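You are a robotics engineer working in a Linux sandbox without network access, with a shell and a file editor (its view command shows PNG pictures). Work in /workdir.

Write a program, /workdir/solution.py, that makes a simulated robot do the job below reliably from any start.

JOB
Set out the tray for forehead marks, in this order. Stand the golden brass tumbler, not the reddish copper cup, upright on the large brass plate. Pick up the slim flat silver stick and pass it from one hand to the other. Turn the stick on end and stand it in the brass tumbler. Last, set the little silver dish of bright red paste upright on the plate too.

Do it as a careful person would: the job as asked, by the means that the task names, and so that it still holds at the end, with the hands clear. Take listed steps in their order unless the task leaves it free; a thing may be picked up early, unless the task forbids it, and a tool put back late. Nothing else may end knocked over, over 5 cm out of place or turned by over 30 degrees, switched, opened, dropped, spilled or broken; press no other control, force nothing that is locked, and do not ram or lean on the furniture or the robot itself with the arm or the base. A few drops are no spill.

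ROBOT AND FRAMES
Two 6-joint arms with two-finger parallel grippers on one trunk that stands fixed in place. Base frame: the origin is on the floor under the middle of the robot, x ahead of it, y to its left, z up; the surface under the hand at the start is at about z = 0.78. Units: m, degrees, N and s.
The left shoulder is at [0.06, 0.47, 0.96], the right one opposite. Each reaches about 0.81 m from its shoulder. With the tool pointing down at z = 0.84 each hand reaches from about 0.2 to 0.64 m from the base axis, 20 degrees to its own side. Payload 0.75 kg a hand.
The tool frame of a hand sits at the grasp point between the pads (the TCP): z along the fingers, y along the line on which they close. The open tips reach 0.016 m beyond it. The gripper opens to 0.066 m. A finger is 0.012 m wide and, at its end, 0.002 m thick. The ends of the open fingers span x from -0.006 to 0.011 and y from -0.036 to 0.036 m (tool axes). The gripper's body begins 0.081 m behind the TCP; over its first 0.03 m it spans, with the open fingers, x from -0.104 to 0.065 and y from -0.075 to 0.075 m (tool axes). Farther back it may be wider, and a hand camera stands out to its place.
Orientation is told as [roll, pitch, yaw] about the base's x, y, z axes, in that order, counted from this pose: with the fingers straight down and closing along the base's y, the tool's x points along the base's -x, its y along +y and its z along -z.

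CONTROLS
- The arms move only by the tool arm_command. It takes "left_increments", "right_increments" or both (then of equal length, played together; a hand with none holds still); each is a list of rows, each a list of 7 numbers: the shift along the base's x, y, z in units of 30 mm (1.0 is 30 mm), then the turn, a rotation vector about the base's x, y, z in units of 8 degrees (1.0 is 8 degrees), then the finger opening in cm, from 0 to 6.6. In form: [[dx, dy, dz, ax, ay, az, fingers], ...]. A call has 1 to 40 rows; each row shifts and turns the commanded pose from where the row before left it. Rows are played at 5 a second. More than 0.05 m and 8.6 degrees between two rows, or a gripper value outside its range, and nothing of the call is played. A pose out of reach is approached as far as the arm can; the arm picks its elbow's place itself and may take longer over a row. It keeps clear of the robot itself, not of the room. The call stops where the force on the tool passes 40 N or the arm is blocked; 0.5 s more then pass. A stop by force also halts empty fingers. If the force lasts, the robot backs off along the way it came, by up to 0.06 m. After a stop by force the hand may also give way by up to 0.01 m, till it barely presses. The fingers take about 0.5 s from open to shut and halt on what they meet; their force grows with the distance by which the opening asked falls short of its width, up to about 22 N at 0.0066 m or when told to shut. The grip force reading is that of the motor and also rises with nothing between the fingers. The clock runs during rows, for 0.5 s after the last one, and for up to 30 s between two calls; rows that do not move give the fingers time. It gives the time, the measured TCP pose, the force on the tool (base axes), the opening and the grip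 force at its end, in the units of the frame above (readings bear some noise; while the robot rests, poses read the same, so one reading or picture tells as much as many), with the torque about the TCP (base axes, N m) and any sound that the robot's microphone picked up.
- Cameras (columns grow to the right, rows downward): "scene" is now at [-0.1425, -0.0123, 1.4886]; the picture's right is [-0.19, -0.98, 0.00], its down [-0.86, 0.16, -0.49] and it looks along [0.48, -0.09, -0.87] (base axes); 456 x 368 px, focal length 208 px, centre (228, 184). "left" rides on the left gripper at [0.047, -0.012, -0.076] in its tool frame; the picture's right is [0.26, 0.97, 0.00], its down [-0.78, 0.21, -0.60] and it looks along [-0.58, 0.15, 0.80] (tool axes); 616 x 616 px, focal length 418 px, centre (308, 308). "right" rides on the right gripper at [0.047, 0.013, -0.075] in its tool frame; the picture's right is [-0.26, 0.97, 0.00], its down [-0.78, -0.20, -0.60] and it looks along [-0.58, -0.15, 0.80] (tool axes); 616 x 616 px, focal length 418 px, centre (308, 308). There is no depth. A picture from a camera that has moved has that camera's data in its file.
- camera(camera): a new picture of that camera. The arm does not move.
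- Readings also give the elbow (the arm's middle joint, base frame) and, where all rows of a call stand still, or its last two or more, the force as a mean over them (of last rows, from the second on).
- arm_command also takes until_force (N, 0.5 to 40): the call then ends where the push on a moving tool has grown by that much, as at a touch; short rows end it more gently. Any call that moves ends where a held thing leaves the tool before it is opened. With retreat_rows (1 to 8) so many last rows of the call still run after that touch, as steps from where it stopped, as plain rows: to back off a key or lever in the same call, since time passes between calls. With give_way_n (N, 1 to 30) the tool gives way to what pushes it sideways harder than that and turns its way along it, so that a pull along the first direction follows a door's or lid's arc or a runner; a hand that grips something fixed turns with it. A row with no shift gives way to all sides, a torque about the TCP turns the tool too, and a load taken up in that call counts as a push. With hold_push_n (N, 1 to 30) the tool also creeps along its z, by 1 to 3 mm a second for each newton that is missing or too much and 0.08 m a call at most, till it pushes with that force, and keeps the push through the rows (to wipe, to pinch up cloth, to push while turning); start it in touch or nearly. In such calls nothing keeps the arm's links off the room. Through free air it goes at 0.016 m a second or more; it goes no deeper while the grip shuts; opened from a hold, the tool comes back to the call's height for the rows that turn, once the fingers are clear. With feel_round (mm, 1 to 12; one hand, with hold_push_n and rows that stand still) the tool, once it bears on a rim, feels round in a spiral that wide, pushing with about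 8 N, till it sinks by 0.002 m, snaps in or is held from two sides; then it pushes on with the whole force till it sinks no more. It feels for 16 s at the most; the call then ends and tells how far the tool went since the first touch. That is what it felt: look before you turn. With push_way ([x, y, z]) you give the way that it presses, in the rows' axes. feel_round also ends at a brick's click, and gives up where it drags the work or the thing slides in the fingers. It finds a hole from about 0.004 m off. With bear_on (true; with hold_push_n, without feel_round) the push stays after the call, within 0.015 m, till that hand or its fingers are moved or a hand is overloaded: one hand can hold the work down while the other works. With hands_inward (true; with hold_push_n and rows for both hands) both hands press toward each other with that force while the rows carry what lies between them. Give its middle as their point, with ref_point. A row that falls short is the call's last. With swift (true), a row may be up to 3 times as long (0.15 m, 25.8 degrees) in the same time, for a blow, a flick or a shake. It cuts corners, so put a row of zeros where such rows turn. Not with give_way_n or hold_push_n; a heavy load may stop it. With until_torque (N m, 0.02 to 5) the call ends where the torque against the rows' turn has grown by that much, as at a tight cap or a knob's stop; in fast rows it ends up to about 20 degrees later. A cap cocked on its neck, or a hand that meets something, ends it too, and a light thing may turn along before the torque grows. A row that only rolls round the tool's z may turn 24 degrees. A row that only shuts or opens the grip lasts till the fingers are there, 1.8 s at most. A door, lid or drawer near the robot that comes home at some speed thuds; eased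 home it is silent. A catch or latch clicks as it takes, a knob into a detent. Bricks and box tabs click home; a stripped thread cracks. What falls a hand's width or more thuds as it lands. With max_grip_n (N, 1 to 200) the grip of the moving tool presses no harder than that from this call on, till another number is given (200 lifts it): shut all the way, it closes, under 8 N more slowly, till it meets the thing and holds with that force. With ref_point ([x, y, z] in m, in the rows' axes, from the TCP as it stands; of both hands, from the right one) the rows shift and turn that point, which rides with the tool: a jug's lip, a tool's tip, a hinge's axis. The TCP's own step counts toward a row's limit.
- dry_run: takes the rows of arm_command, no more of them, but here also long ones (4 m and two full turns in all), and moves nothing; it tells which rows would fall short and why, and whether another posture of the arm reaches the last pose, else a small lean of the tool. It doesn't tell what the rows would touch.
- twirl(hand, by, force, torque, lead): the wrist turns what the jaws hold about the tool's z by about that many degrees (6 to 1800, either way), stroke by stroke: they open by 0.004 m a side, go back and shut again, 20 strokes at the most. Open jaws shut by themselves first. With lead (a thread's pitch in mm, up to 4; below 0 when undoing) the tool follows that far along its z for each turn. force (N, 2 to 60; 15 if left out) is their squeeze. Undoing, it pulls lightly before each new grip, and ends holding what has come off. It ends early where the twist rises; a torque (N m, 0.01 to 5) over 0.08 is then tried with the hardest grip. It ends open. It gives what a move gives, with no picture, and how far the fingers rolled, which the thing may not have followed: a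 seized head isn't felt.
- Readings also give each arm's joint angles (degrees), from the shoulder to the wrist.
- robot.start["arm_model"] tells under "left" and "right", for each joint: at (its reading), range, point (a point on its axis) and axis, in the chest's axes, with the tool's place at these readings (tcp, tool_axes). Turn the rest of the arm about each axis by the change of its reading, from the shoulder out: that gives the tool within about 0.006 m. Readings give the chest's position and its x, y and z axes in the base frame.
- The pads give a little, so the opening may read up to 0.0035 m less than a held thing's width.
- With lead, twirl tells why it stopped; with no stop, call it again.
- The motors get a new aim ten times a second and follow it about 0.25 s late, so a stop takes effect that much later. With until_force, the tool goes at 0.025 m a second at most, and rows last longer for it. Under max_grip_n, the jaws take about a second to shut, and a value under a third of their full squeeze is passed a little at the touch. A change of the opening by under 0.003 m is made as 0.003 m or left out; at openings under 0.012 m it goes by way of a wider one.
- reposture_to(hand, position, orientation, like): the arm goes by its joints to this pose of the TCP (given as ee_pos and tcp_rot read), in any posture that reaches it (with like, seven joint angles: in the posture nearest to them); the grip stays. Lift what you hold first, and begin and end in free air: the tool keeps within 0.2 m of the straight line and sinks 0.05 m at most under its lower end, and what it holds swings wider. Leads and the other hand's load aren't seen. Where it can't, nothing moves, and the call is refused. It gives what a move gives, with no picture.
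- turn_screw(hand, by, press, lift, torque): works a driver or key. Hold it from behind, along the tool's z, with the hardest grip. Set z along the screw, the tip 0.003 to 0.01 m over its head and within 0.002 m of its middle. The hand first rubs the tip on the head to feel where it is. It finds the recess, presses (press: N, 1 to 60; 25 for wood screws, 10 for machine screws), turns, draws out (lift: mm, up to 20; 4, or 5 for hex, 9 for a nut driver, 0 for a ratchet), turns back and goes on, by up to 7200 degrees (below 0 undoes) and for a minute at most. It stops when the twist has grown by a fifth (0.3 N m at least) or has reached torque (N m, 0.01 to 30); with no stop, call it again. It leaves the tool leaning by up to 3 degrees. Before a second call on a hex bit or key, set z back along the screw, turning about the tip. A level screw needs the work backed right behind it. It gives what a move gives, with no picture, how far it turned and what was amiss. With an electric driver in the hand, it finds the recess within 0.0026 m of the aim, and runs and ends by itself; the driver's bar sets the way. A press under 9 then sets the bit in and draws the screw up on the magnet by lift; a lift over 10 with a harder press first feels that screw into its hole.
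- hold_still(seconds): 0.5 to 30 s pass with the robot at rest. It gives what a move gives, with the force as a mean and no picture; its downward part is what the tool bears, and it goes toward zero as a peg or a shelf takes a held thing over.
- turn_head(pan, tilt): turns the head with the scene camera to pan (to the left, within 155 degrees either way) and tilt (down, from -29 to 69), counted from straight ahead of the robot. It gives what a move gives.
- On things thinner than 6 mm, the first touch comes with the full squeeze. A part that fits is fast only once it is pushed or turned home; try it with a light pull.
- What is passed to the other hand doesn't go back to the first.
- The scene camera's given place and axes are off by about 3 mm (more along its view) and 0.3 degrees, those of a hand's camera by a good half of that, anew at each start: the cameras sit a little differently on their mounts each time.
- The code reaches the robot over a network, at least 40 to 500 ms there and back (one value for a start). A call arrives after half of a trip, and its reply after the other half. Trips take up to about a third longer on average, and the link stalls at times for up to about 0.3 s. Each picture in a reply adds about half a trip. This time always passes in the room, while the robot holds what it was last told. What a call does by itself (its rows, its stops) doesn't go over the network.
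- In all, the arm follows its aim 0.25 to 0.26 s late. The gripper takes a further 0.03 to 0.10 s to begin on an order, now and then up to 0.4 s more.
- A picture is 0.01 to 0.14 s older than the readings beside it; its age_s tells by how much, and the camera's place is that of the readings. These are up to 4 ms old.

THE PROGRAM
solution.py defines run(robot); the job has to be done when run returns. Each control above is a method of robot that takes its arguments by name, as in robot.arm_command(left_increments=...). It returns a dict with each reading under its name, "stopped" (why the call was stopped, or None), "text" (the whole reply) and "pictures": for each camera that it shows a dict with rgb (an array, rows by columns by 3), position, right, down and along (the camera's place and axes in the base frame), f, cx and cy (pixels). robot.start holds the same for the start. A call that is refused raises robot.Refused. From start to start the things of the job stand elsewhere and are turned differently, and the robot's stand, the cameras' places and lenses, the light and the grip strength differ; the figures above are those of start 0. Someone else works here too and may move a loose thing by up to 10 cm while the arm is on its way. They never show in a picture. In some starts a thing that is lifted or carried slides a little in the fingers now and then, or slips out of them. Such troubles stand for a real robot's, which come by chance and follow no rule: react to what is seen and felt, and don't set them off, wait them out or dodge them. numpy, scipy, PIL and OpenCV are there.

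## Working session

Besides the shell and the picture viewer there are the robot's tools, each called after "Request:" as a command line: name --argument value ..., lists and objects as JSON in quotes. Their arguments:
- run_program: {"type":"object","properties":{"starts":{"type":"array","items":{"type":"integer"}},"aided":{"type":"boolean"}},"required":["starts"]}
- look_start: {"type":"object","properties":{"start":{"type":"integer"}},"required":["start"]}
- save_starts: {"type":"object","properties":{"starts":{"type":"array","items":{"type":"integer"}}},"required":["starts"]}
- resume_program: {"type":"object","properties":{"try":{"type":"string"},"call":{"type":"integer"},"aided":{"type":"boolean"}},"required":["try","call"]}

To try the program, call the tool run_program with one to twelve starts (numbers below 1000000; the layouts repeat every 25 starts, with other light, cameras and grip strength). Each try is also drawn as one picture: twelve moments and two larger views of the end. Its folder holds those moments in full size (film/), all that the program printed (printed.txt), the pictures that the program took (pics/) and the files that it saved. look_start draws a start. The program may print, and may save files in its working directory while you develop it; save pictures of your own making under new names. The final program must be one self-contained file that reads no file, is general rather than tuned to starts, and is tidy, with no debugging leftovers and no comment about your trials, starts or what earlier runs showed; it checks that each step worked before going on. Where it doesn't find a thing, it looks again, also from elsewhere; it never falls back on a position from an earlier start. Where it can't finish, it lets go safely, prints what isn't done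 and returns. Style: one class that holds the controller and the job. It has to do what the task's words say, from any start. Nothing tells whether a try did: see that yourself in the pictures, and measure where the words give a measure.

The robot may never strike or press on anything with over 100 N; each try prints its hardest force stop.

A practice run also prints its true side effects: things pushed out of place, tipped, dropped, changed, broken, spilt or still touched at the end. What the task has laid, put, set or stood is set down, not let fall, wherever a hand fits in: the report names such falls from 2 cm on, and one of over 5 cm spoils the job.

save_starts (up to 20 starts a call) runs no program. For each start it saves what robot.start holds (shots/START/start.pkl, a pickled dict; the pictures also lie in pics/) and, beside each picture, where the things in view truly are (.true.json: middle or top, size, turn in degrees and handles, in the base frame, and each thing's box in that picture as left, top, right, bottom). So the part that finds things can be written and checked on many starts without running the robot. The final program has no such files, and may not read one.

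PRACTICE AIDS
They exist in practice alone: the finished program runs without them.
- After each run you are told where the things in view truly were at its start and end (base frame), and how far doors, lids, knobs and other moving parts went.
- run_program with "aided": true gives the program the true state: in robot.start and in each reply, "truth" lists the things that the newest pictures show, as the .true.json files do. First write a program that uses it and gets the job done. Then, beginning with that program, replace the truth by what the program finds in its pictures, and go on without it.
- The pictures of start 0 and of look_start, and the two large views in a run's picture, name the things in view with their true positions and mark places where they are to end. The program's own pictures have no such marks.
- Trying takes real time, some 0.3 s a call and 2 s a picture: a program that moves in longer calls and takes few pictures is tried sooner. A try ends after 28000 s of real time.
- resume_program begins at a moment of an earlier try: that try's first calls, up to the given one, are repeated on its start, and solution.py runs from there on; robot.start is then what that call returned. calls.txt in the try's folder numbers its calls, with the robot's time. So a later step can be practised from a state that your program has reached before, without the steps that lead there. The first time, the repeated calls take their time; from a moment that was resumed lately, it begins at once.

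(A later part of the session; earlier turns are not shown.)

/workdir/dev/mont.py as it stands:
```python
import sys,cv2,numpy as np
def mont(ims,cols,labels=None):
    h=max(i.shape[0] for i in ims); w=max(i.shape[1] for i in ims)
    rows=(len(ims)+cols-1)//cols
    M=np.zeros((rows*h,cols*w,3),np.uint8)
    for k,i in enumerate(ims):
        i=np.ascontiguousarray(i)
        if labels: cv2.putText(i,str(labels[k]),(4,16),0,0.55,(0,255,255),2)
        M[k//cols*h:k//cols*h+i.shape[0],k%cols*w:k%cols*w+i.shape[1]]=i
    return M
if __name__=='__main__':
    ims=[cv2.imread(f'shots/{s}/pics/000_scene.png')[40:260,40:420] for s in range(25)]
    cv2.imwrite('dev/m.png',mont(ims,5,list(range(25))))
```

View /workdir/dev/m.png

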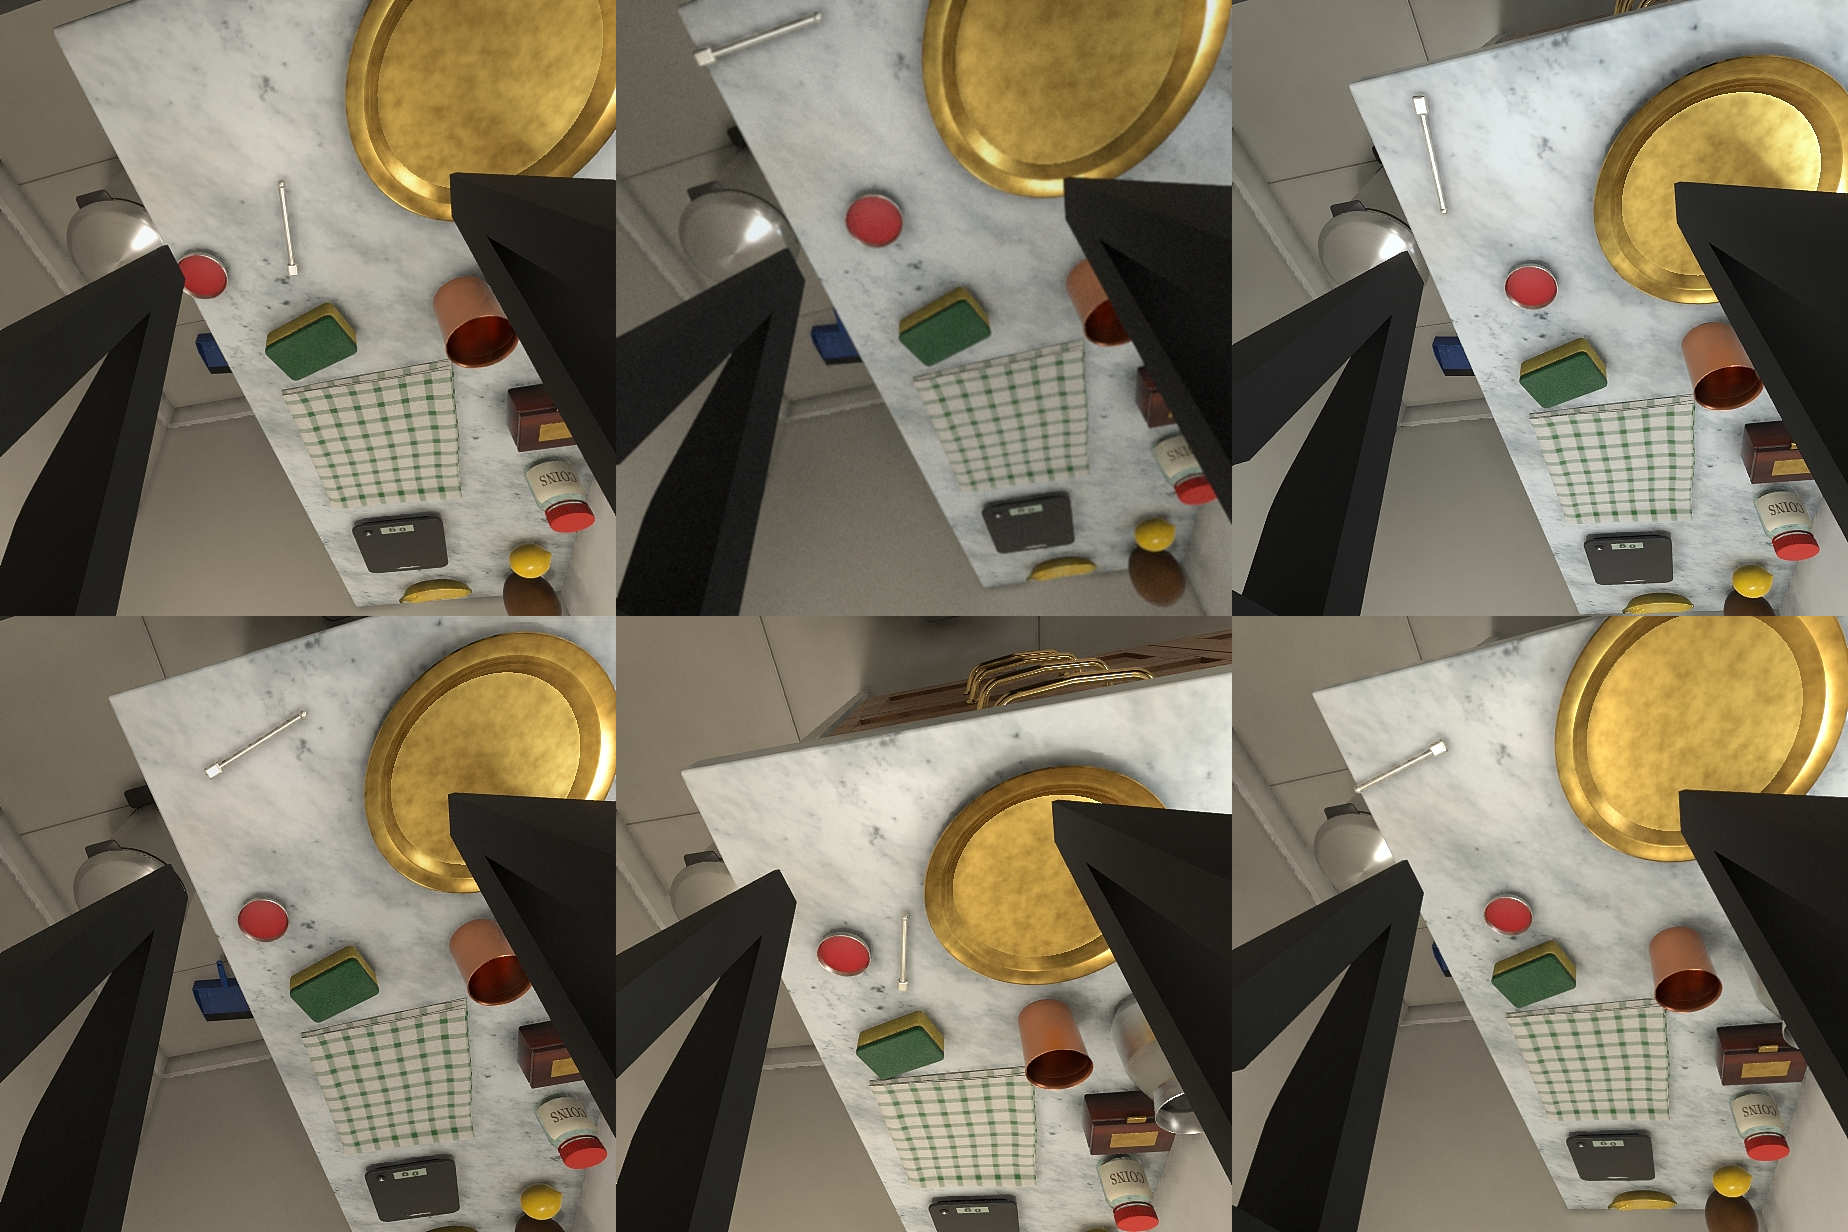

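View /workdir/dev/m2.png

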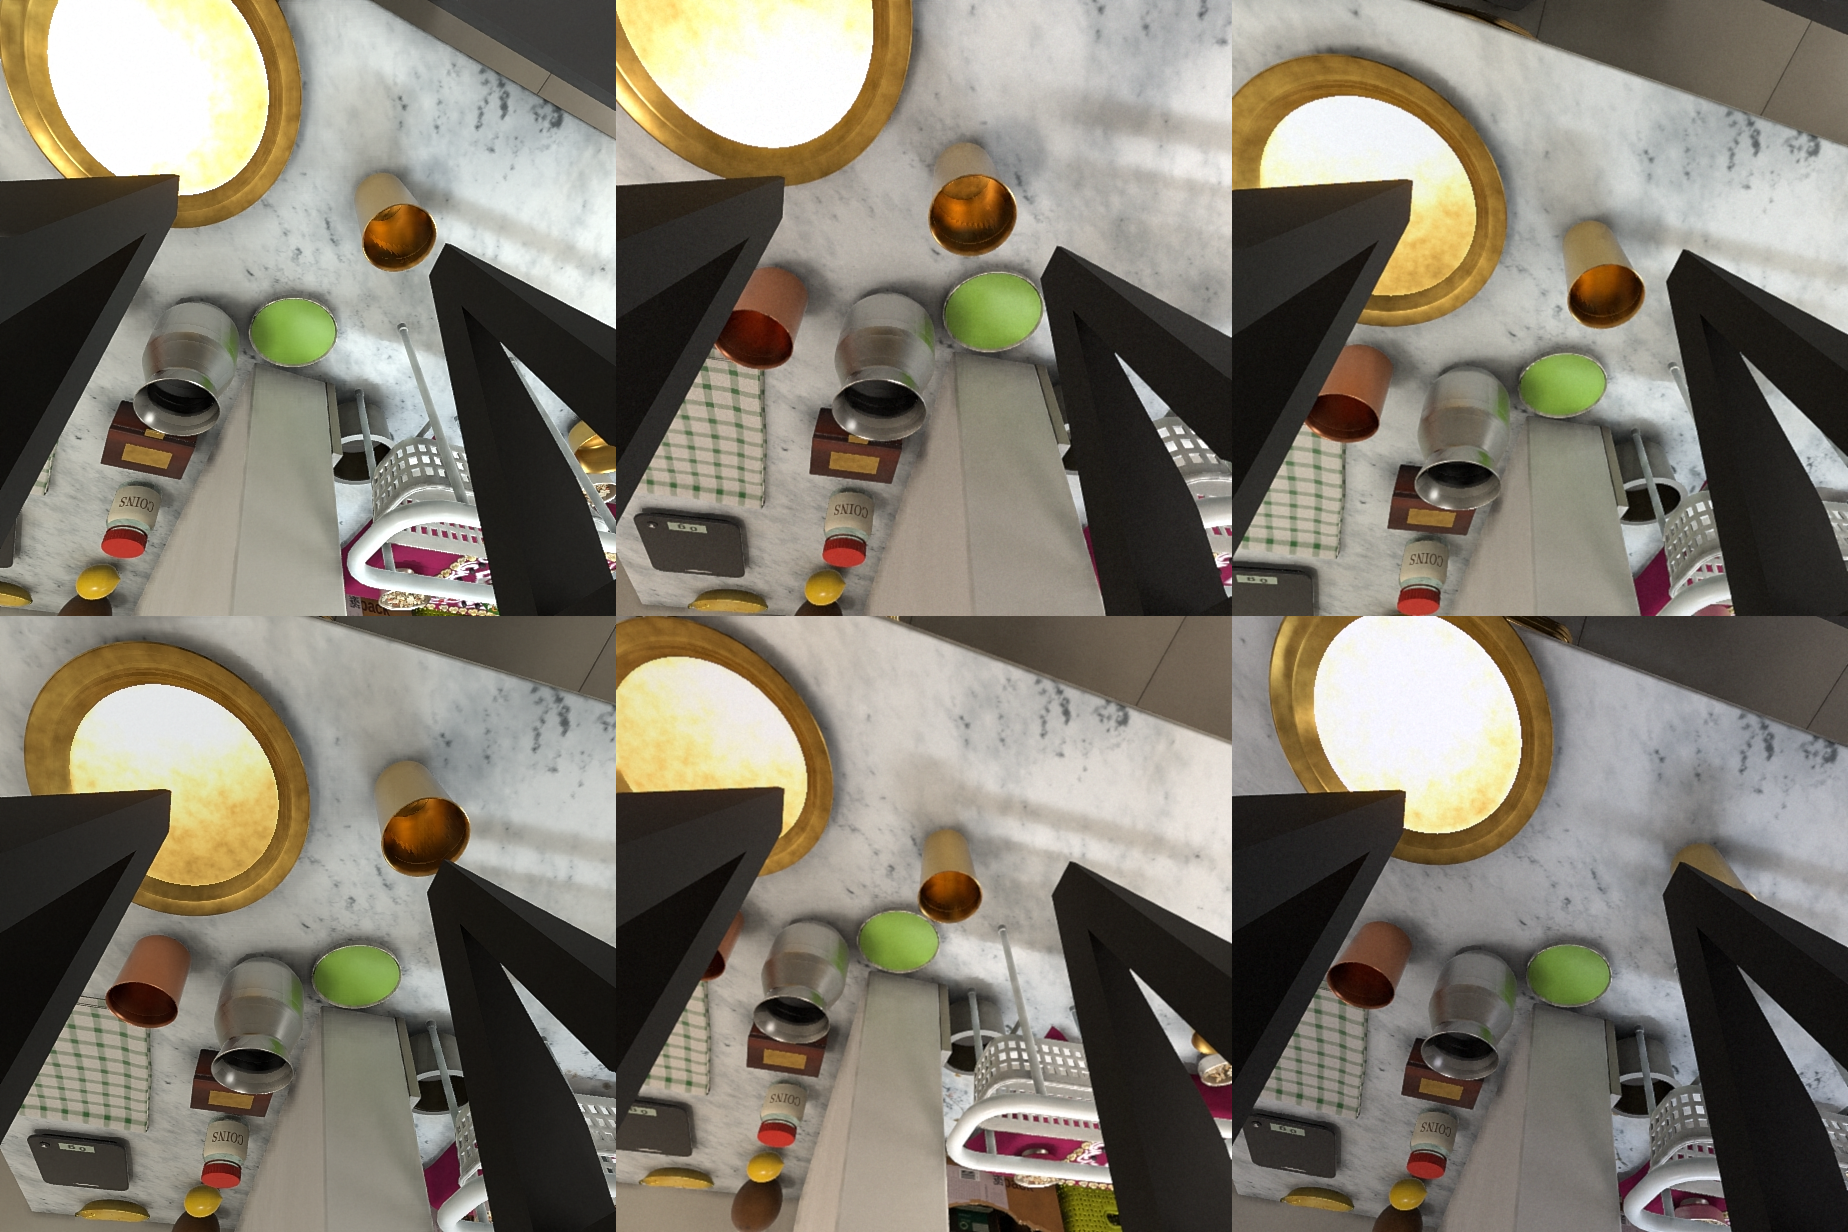

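```bash
cd /workdir
cat > solution.py <<'E'
import numpy as np, pickle, time
from scipy.spatial.transform import Rotation as Rot
R0=np.diag([-1.,1,-1])
def rpy(r,p,y): return Rot.from_euler('xyz',[r,p,y],degrees=True).as_matrix()@R0
class C:
    def __init__(s,robot):
        s.r=robot; s.last=robot.start; s.log=[]
        s.cmd={h:s.pose(h) for h in ('left','right')}; s.grip={'left':6.6,'right':6.6}
    def pose(s,h): return np.array(s.last[h+'_ee_pos']),rpy(*s.last[h+'_tcp_rot'])
    def move(s,h,p,R,g=None,step=0.03,**k):
        p0,Ra=s.cmd[h]; d=np.array(p)-p0; w=Rot.from_matrix(R@Ra.T).as_rotvec(degrees=True)
        n=int(max(1,np.ceil(np.linalg.norm(d)/step),np.ceil(np.linalg.norm(w)/8)))
        if g is not None: s.grip[h]=g
        rows=[list(d/n/0.03)+list(w/n/8)+[s.grip[h]]]*n
        s.last=s.r.arm_command(**{h+'_increments':rows},**k); s.cmd[h]=(np.array(p,float),R)
        q,Q=s.pose(h)
        print(h,'t',s.last['clock'],'n',n,'err',np.round((q-p)*1e3,1),np.round(Rot.from_matrix(Q@R.T).as_rotvec(degrees=True),1),'F',s.last[h+'_force'],s.last['stopped'],list(s.last['pictures']),s.last[h+'_joint angles'])
    def snap(s,c):
        r=s.r.camera(camera=c); s.log.append((c,r)); return r
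def run(robot):
    c=C(robot)
    print([k for k in robot.start])
    T={t['name']:t for t in robot.start['truth']}
    print(robot.start['truth'][0])
    S=np.array(T['silver tilak stick']['centre']); D=np.array(T['kumkum paste dish']['centre']); U=np.array(T['brass tumbler']['centre'])
    c.move('right',S+[0,0,0.15],rpy(0,0,0)); print(c.last['text']); print(c.snap('right')['text'])
    c.move('right',S+[0,0,0.15],rpy(0,0,0))
    c.move('right',S+[0,0,0.15],rpy(0,0,0))
    c.move('right',S+[0,0,0.06],rpy(0,0,0)); c.snap('right')
    c.move('right',S+[0,0,0.05],rpy(0,0,90)); c.snap('right')
    c.move('right',D+[0,0,0.05],rpy(0,0,0)); c.snap('right')
    c.move('right',D+[0,0,0.06],rpy(0,25,0)); c.snap('right')
    c.move('right',D+[0,0,0.06],rpy(0,-25,0)); c.snap('right')
    for i in range(6):
        c.move('right',D+[0,0.002*(i+1),0.06],rpy(0,-25,0))
    for i in range(6):
        c.move('right',D+[0,0.012-0.002*(i+1),0.06],rpy(0,-25,0))
    c.move('left',U+[0,0,0.14],rpy(0,0,0)); c.snap('left')
    c.move('left',U+[0,0,0.085],rpy(0,0,0)); c.snap('left')
    c.move('left',U+[0,0,0.2],rpy(0,0,0))
    c.move('right',[0.33,-0.1,0.95],rpy(0,0,0),0)
    c.move('left',[0.33,0.15,1.0],rpy(0,0,-90))
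    c.move('left',[0.33,0.05,1.0],rpy(0,-45,-90)); c.snap('left'); c.snap('scene'); c.snap('right')
    c.move('right',[0.33,-0.1,0.95],rpy(0,0,90),6.6);c.snap('left'); c.snap('right')
    pickle.dump(c.log,open('log.pkl','wb'))
E
```

```text
(no output)
```

Request:
run_program --starts '[0]' --aided true

```text
start 0: the program ran to its end; ended at 49 s after 40 calls; force stops 0; side effects: none; picture: runs/003_start0/film.png
truly, at the start (base frame, m): brass tumbler middle [0.329, 0.238, 0.826], turned -179.0 degrees; brass offering plate middle [0.319, 0.026, 0.792], turned 175.0 degrees; silver tilak stick middle [0.406, -0.168, 0.784], turned 171.0 degrees; kumkum paste dish middle [0.433, -0.273, 0.786], turned -27.0 degrees; steel water jug middle [0.55, 0.12, 0.843], turned -90.0 degrees; soap paste dish middle [0.51, 0.222, 0.787], turned -90.0 degrees; copper cup middle [0.54, 0.0, 0.818], turned -90.0 degrees; white tube rack middle [0.517, 0.425, 0.9], turned -88.0 degrees; sponge middle [0.55, -0.18, 0.796]; shallow white basket middle [0.517, 0.425, 0.953], turned -88.0 degrees
truly, at the end (base frame, m): brass tumbler middle [0.329, 0.238, 0.826], turned -179.0 degrees; brass offering plate middle [0.319, 0.026, 0.792], turned 175.0 degrees; silver tilak stick middle [0.406, -0.168, 0.784], turned 171.0 degrees; kumkum paste dish middle [0.433, -0.273, 0.786], turned -27.0 degrees; copper cup middle [0.54, 0.0, 0.818], turned -90.0 degrees; steel water jug middle [0.55, 0.12, 0.843], turned -90.0 degrees; sponge middle [0.55, -0.18, 0.796]; soap paste dish middle [0.51, 0.222, 0.787], turned -90.0 degrees; white tube rack middle [0.517, 0.425, 0.9], turned -88.0 degrees; shallow white basket middle [0.517, 0.425, 0.953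], turned -88.0 degrees
truly, parts that move: casket lid turns from 0 (shut) to 105 (open) degrees: -0 at the start, -0 to -0 on the way, -0 at the end
.  -5.7 -6.8] [-0.4  1.6 -0.2] F [12.9, 9.0, -5.9] None [] [33.7, 15.0, 0.0, 119.9, -28.2, 28.5, 56.7]
right t 19.3 n 1 err [-5.7 -5.8 -6.3] [-0.4  1.1  0.3] F [9.8, 4.7, -6.7] None [] [34.1, 14.8, 0.0, 120.3, -29.2, 28.1, 57.5]
right t 20.3 n 1 err [-6.2 -6.5 -6.3] [-0.4  1.1  0.4] F [4.8, 1.6, -5.7] None [] [34.3, 14.8, 0.0, 120.3, -29.2, 28.1, 57.7]
right t 21.2 n 1 err [-7.9 -6.3 -5.9] [-0.4  1.2  0.4] F [-2.1, -3.7, -5.6] None [] [34.7, 14.8, 0.0, 120.2, -29.3, 28.3, 58.1]
right t 22.2 n 1 err [-7.9 -7.8 -5.7] [-0.4  1.1  0.4] F [-3.4, -4.7, -6.5] None [] [34.8, 14.8, 0.0, 120.2, -29.3, 28.4, 58.1]
right t 23.2 n 1 err [-6.8 -6.7 -3.8] [-0.2  0.9  0.4] F [-5.0, -6.3, -3.0] None [] [35.2, 14.8, 0.0, 119.8, -29.4, 28.6, 58.5]
right t 24.2 n 1 err [-6.3 -7.3 -2.7] [-0.1  0.7  0.5] F [-5.7, -5.6, -3.4] None [] [35.3, 14.7, 0.0, 119.5, -29.4, 28.7, 58.6]
right t 25.2 n 1 err [-6.6 -4.1 -2.1] [-0.1  0.7  0.5] F [-0.4, 0.1, -1.6] None [] [35.5, 14.7, 0.0, 119.4, -29.4, 28.8, 58.7]
right t 26.2 n 1 err [-5.8 -3.1 -2.1] [-0.1  0.7  0.4] F [1.3, 3.7, -2.2] None [] [35.3, 14.7, 0.0, 119.4, -29.4, 28.8, 58.7]
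right t 27.2 n 1 err [-4.2 -3.5 -2. ] [-0.3  0.7  0.4] F [3.5, 5.8, -2.2] None [] [34.9, 14.7, 0.0, 119.4, -29.4, 28.7, 58.2]
right t 28.1 n 1 err [-3.9 -2.8 -2.3] [-0.2  0.7  0.4] F [9.3, 8.7, -2.5] None [] [34.7, 14.7, 0.0, 119.5, -29.4, 28.6, 58.0]
right t 29.1 n 1 err [-4.4 -3.1 -3.5] [-0.3  0.8  0.4] F [10.2, 8.9, -3.9] None [] [34.4, 14.7, 0.0, 119.8, -29.4, 28.3, 57.8]
right t 30.1 n 1 err [-5.2 -3.3 -4.7] [-0.4  0.9  0.3] F [10.3, 8.2, -4.5] None [] [34.1, 14.7, 0.0, 120.2, -29.4, 28.1, 57.7]
left t 32.5 n 7 err [ 0.  -1.3 -5.3] [0.2 0.8 0.1] F [11.1, -11.8, 0.7] None [] [40.7, 2.9, 0.0, 105.8, 0.4, 72.1, 40.6]
left t 34.1 n 2 err [ 0.1 -0.8  8.1] [-0.8 -0.4 -0. ] F [2.1, -1.7, 7.0] None [] [40.7, 4.9, 0.0, 111.8, 0.4, 62.4, 40.5]
left t 36.1 n 4 err [-0.9  2.2 -9.6] [ 0.7  1.4 -0. ] F [-0.4, -0.4, -9.7] None [] [40.4, 0.4, 0.0, 98.0, 0.4, 83.2, 40.3]
right t 38.5 n 8 err [-1.3 -5.8  1.8] [ 0.2 -0.6 -0.1] F [-10.3, -15.0, -3.2] None [] [53.8, 20.1, 0.0, 83.4, -0.4, 76.0, 53.9]
left t 41.7 n 12 err [-1.5  4.4  2.8] [0.2 1.5 0.6] F [-11.5, 14.1, -6.2] None [] [49.1, 12.1, 0.0, 85.3, 1.0, 83.8, -40.4]
left t 43.7 n 6 err [-0.9  2.3 -8.2] [ 1.5  1.9 -1.4] F [10.3, -11.6, 2.4] None [] [45.3, 10.7, 0.0, 100.3, 45.0, 46.4, -70.7]
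right t 48.5 n 12 err [-3.3 -5.2  2.9] [-0.1  1.3 -0.2] F [-11.8, -16.4, -5.0] None [] [53.4, 20.9, 0.0, 81.9, 1.0, 78.1, -36.6]
```

```bash
cd /workdir; ls runs/003_start0 runs/003_start0/*/; head -c 5000 runs/003_start0/printed.txt; head -20 runs/003_start0/calls.txt
```

```text
runs/003_start0:
calls.txt
film
film.png
log.pkl
pics
printed.txt
solution.py

runs/003_start0/film/:
00_0s.png
01_6s.png
02_13s.png
03_13s.png
04_19s.png
05_25s.png
06_33s.png
07_38s.png
08_44s.png
09_44s.png
10_44s.png
11_49s.png

runs/003_start0/pics/:
000_left.json
000_left.png
000_right.json
000_right.png
000_scene.json
000_scene.png
002_right.json
002_right.png
007_right.json
007_right.png
009_right.json
009_right.png
012_right.json
012_right.png
014_right.json
014_right.png
016_right.json
016_right.png
033_left.json
033_left.png
035_left.json
035_left.png
042_left.json
042_left.png
043_scene.json
043_scene.png
044_right.json
044_right.png
046_left.json
046_left.png
047_right.json
047_right.png
['stopped', 'text', 'clock', 'left_ee_pos', 'left_tcp_rot', 'left_force', 'left_torque', 'left_grip_width', 'left_grasp_force', 'left_joint angles', 'left_elbow', 'right_ee_pos', 'right_tcp_rot', 'right_force', 'right_torque', 'right_grip_width', 'right_grasp_force', 'right_joint angles', 'right_elbow', 'chest position', 'chest axes', 'head pan, tilt', 'truth', 'pictures', 'arm_model']
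{'name': 'brass tumbler', 'centre': [0.329, 0.238, 0.826], 'size': [0.06, 0.057, 0.092], 'yaw': -179.0, 'tilt': 0, 'foot_top_z': [0.78, 0.872]}
right t 2.3 n 8 err [-3.7 -1.3  6.6] [ 0.6 -0.3  0.1] F [2.4, 2.9, 6.6] None [] [41.2, 21.2, 0.0, 83.9, 0.3, 74.4, 41.0]
clock: 2.3
left_ee_pos: [0.2652, 0.1189, 1.0931]
left_tcp_rot: [0.6, 0.3, 0.0]
left_force: [4.5, -7.6, 5.9]
left_torque: [0.29, 0.25, -0.02]
left_grip_width: 0.066
left_grasp_force: 0.1
left_joint angles: [59.7, 10.5, 0.0, 70.2, 0.0, 100.1, 59.7]
left_elbow: [0.117, 0.372, 1.244]
right_ee_pos: [0.4023, -0.1693, 0.9406]
right_tcp_rot: [0.6, -0.3, 0.1]
right_force: [2.4, 2.9, 6.6]
right_torque: [-0.34, 0.24, 0.01]
right_grip_width: 0.066
right_grasp_force: 0.1
right_joint angles: [41.2, 21.2, 0.0, 83.9, 0.3, 74.4, 41.0]
right_elbow: [0.183, -0.3619, 1.2182]
right joints allow a turn about the tool's z of: [130.0, -210.0]
chest position: [-0.0, -0.0001, 0.9599]
chest axes: [[1.0, 0.0, 0.0], [0.0, 1.0, 0.0], [0.0, 0.0, 1.0]]
head pan, tilt: [-10.8, 60.8]
taken
right t 3.7 n 1 err [-3.2 -1.4  5.5] [ 0.6 -0.3  0.1] F [2.0, 2.2, 7.1] None [] [41.2, 21.3, 0.0, 84.0, 0.3, 74.2, 40.9]
right t 4.7 n 1 err [-3.3 -1.6  5.2] [ 0.5 -0.2  0.1] F [-0.1, 2.2, 5.9] None [] [41.1, 21.3, 0.0, 84.0, 0.3, 74.2, 40.9]
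right t 6.0 n 3 err [-1.5 -2.4  8. ] [ 0.6 -0.3  0.2] F [2.6, 2.6, 6.6] None [] [40.9, 27.8, 0.0, 91.4, 0.3, 60.3, 40.5]
right t 9.7 n 12 err [-4.8 -4.3  3.4] [ 0.1  1.7 -0.1] F [-8.7, -6.8, 3.5] None [] [40.6, 29.6, 0.0, 91.4, 1.3, 60.3, -50.0]
right t 13.2 n 12 err [-6.1 -3.  -8.5] [-0.   1.5  0.6] F [13.4, 7.0, -5.7] None [] [27.5, 24.8, 0.0, 102.1, 0.8, 54.5, 26.4]
right t 15.3 n 4 err [-4.9 -3.3  3.3] [ 0.4 -0.3 -0.2] F [-17.4, -7.1, 0.6] None [] [23.0, 35.9, 0.0, 81.3, 9.9, 85.7, 20.3]
right t 17.9 n 7 err [-5.  -5.7 -6.8] [-0.4  1.6 -0.2] F [12.9, 9.0, -5.9] None [] [33.7, 15.0, 0.0, 119.9, -28.2, 28.5, 56.7]
right t 19.3 n 1 err [-5.7 -5.8 -6.3] [-0.4  1.1  0.3] F [9.8, 4.7, -6.7] None [] [34.1, 14.8, 0.0, 120.3, -29.2, 28.1, 57.5]
right t 20.3 n 1 err [-6.2 -6.5 -6.3] [-0.4  1.1  0.4] F [4.8, 1.6, -5.7] None [] [34.3, 14.8, 0.0, 120.3, -29.2, 28.1, 57.7]
right t 21.2 n 1 err [-7.9 -6.3 -5.9] [-0.4  1.2  0.4] F [-2.1, -3.7, -5.6] None [] [34.7, 14.8, 0.0, 120.2, -29.3, 28.3, 58.1]
right t 22.2 n 1 err [-7.9 -7.8 -5.7] [-0.4  1.1  0.4] F [-3.4, -4.7, -6.5] None [] [34.8, 14.8, 0.0, 120.2, -29.3, 28.4, 58.1]
right t 23.2 n 1 err [-6.8 -6.7 -3.8] [-0.2  0.9  0.4] F [-5.0, -6.3, -3.0] None [] [35.2, 14.8, 0.0, 119.8, -29.4, 28.6, 58.5]
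right t 24.2 n 1 err [-6.3 -7.3 -2.7] [-0.1  0.7  0.5] F [-5.7, -5.6, -3.4] None [] [35.3, 14.7, 0.0, 119.5, -29.4, 28.7, 58.6]
right t 25.2 n 1 err [-6.6 -4.1 -2.1] [-0.1  0.7  0.5] F [-0.4, 0.1, -1.6] None [] [35.5, 14.7, 0.0, 119.4, -29.4, 28.8, 58.7]
right t 26.2 n 1 err [-5.8 -3.1 -2.1] [-0.1  0.7  0.4] F [1.3, 3.7, -2.2] None [] [35.3, 14.7, 0.0, 119.4, -29.4, 28.8, 58.7]
right t 27.2 n 1 err [-4.2 -3.5 -2. ] [-0.3  0.7  0.4] F [3.5, 5.8, -2.2] None [] [34.9, 14.7, 0.0, 119.4, -29.4, 28.7, 58.2]
right t 28.1 n 1 err [-3.9 -2.8 -2.3] [-0.2  0.7  0.4] F [9.3, 8.7, -2.5] None [] [34.7, 14.7, 0.0, 119.5, -29.4, 28.6, 58.0]
right t 29.1 n 1 err [-4.4 -3.1 -3.5] [-0.3  0.8  0.4] F [10.2, 8.9, -3.9] None [] [34.4, 14.7, 0.0, 119.8, -29.4, 28.3, 57.8]
right t 30.1 n 1 err [-5.2 -3.3 -4.7] [-0.4  0.9  0.3] F [10.3, 8.2, -4.5] None [] [34.1, 14.7, 0.0, 120.2, -29.4, 28.1, 57.7]
left t 32.5 n 7 err [ 0.  -1.3 -5.3] [0.2 0.8 0.1] F [11.1, -11.8, 0.7] None [] [40.7, 2.9, 0.0, 105.8, 0.4, 72.1, 40.6]
left t 34.1 n 2 err [ 0.1 -0.8  8.1] [-0.8 -0.4 -0. ] F [2.1, -1.7, 7.0] None [] [40.7, 4.9, 0.0, 111.8, 0.4, 62.4, 40.5]
left t 36.1 n 4 err [-0.9  2.2 -9.6] [ 0.7  1.4 -0. ] F [-0.4, -0.4, -9.7] None [] [40.4, 0.4, 0.0, 98.0, 0.4, 83.2, 40.3]
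right t 38.5 n 8 err [-1.3 -5.8  1.8] [ 0.2 -0.6 -0.1] F [-10.3, -15.0, -3.2] None [] [53.8, 20.1, 0.0, 83.4, -0.4, 76.0, 53.9]
left t 41.7 n 12 err [-1.5  4.4  2.8] [0.2 1.5 0.6] F [-11.5, 14.1, -6.2] None [] [49.1, 12.1, 0.0, 85.3, 1.0, 83.8, -40.4]
left t 43.7 n 6 err [-0.9  2.3 -8.2] [ 1.5  1.9 -1.4] F [10.3, -11.6, 2.4] None [] [45.3, 10.7, 0.0, 100.3, 45.0, 46.4, -70.7]
right t 48.5 n 12 err [-3.3 -5.2  2.9] [-0.1  1.3 -0.2] F [-11.8, -16.4, -5.0] None [] [53.4, 20.9, 0.0, 81.9, 1.0, 78.1, -36.6]
1 2.3 s arm_command
2 2.5 s camera
3 3.7 s arm_command
4 4.7 s arm_command
5 6.0 s arm_command
6 6.3 s camera
7 9.7 s arm_command
8 9.9 s camera
9 13.2 s arm_command
10 13.5 s camera
11 15.3 s arm_command
12 15.5 s camera
13 17.9 s arm_command
14 18.1 s camera
15 19.3 s arm_command
16 20.3 s arm_command
17 21.2 s arm_command
18 22.2 s arm_command
19 23.2 s arm_command
20 24.2 s arm_command
```

```bash
cd /workdir; python3 -c "
import sys,glob; sys.path.insert(0,'dev')
from mont import *
fs=['007_right','009_right','012_right','014_right','016_right','035_left']
ims=[cv2.imread(f'runs/003_start0/pics/{f}.png') for f in fs]
cv2.imwrite('dev/m.png',mont(ims,3,fs))
fs=['033_left','042_left','044_right','046_left','047_right']
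ims=[cv2.imread(f'runs/003_start0/pics/{f}.png') for f in fs]+[cv2.resize(cv2.imread('runs/003_start0/pics/043_scene.png')[20:225,110:315],None,fx=3,fy=3,interpolation=cv2.INTER_CUBIC)]
cv2.imwrite('dev/m2.png',mont(ims,3,fs+['']))
"
```

```text
(no output)
```

View /workdir/dev/m.png

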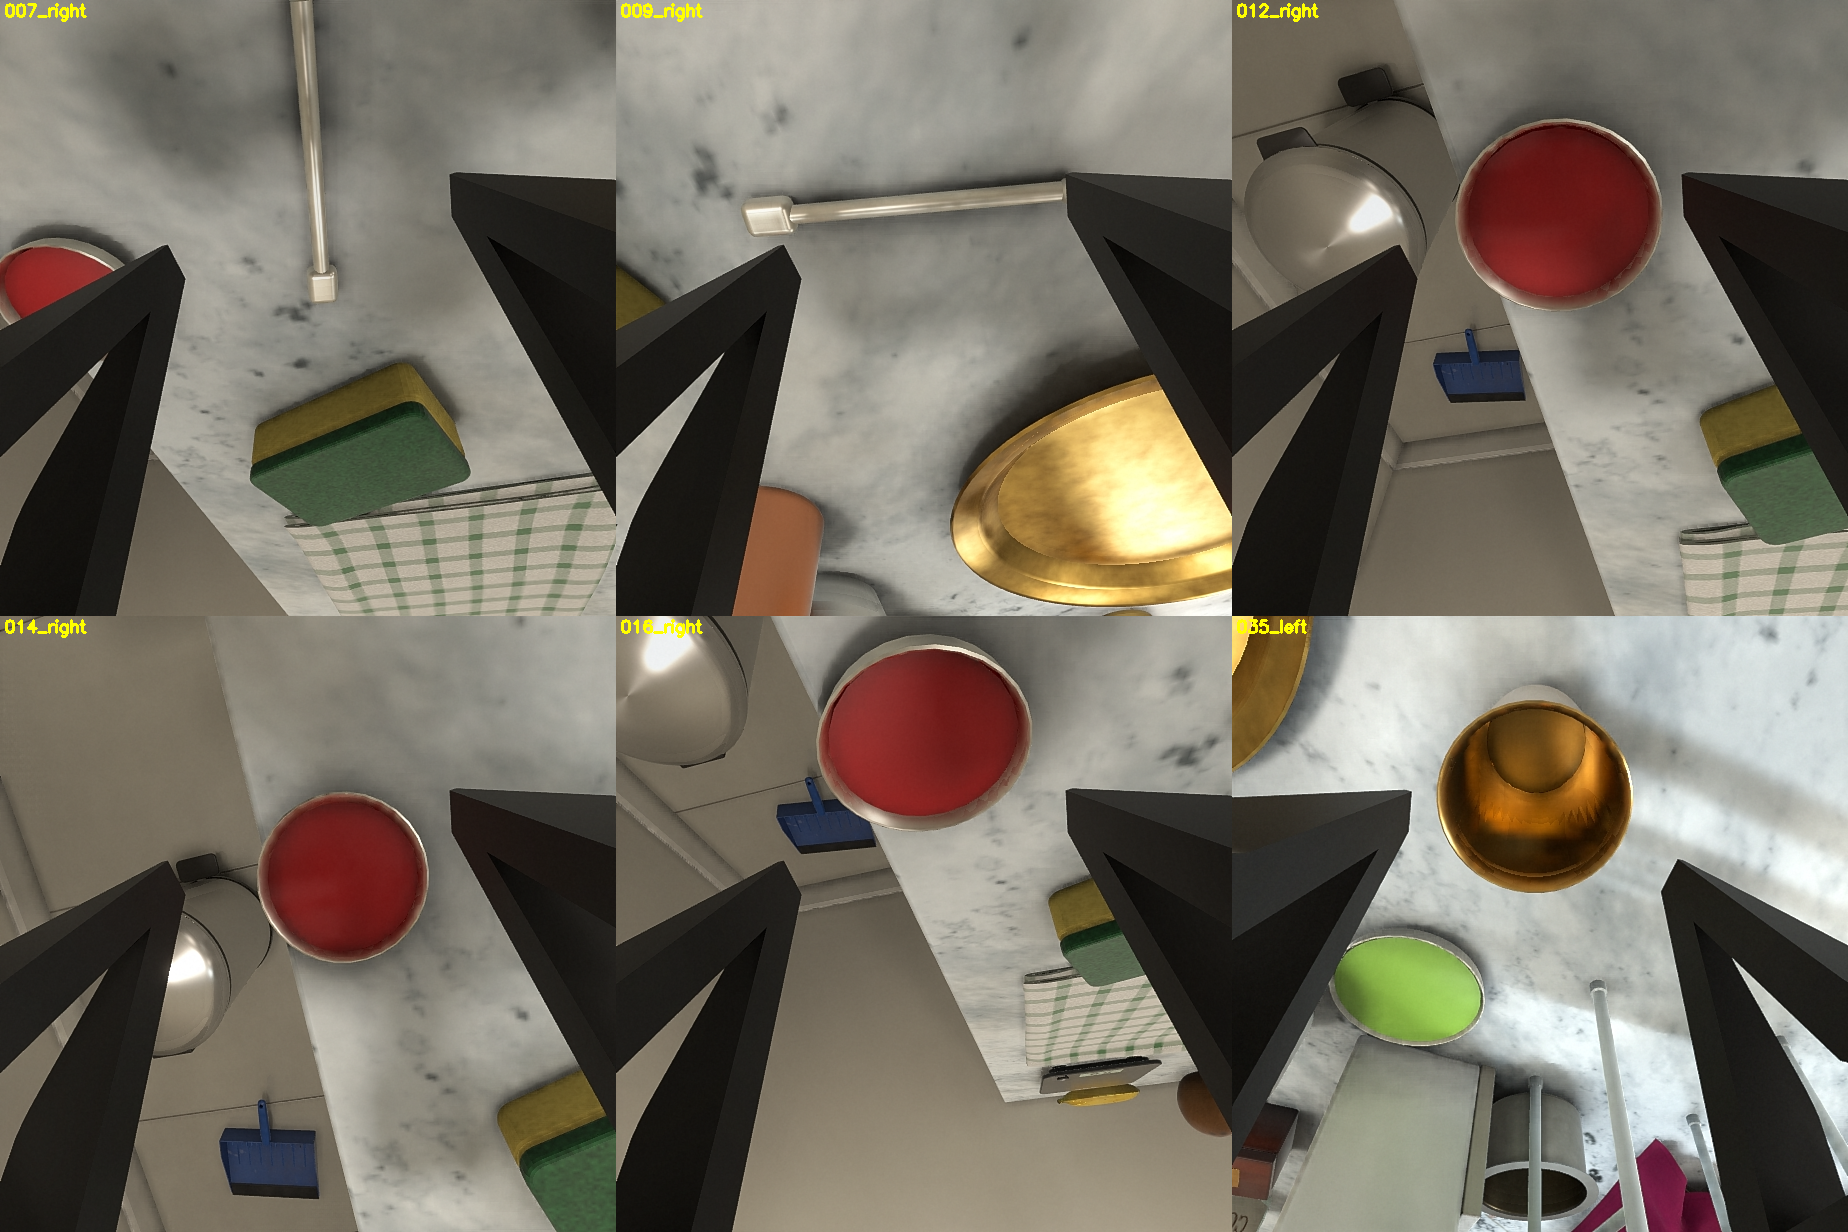

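View /workdir/dev/m2.png

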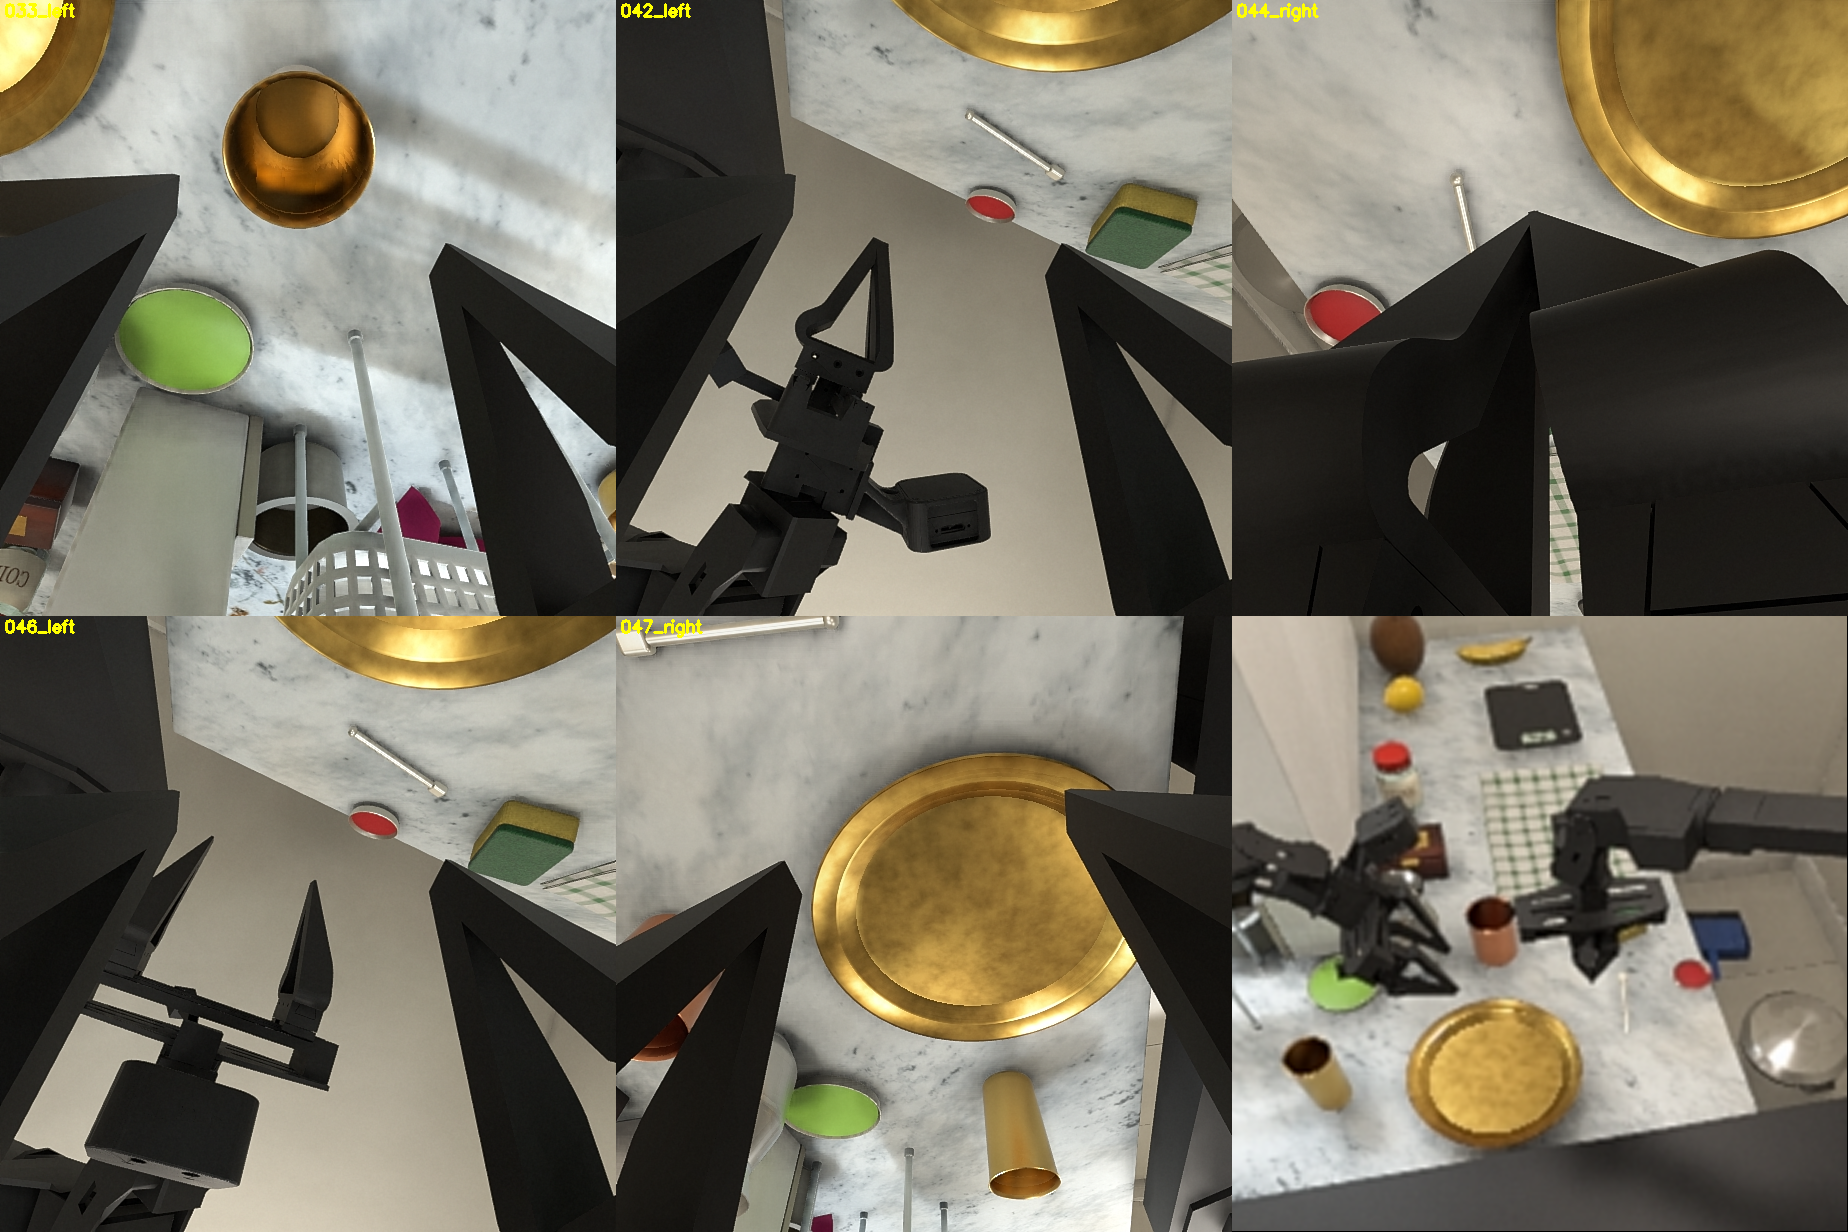

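```bash
cd /workdir; python3 -c "
import sys,glob; sys.path.insert(0,'dev')
from mont import *
def c(f,x,y,w,g=1):
    i=cv2.imread(f'runs/003_start0/pics/{f}.png')[y:y+w,x:x+w]
    i=(255*(i/255.)**g).astype(np.uint8)
    return cv2.resize(i,(480,480),interpolation=cv2.INTER_CUBIC)
ims=[c('016_right',190,0,240),c('012_right',210,95,240),c('035_left',185,55,240),c('009_right',110,160,120),c('047_right',0,0,240),c('047_right',420,150,80,.5),c('047_right',130,225,80,.5),c('047_right',330,440,160)]
cv2.imwrite('dev/m.png',mont(ims,4))
"
```

```text
(no output)
```

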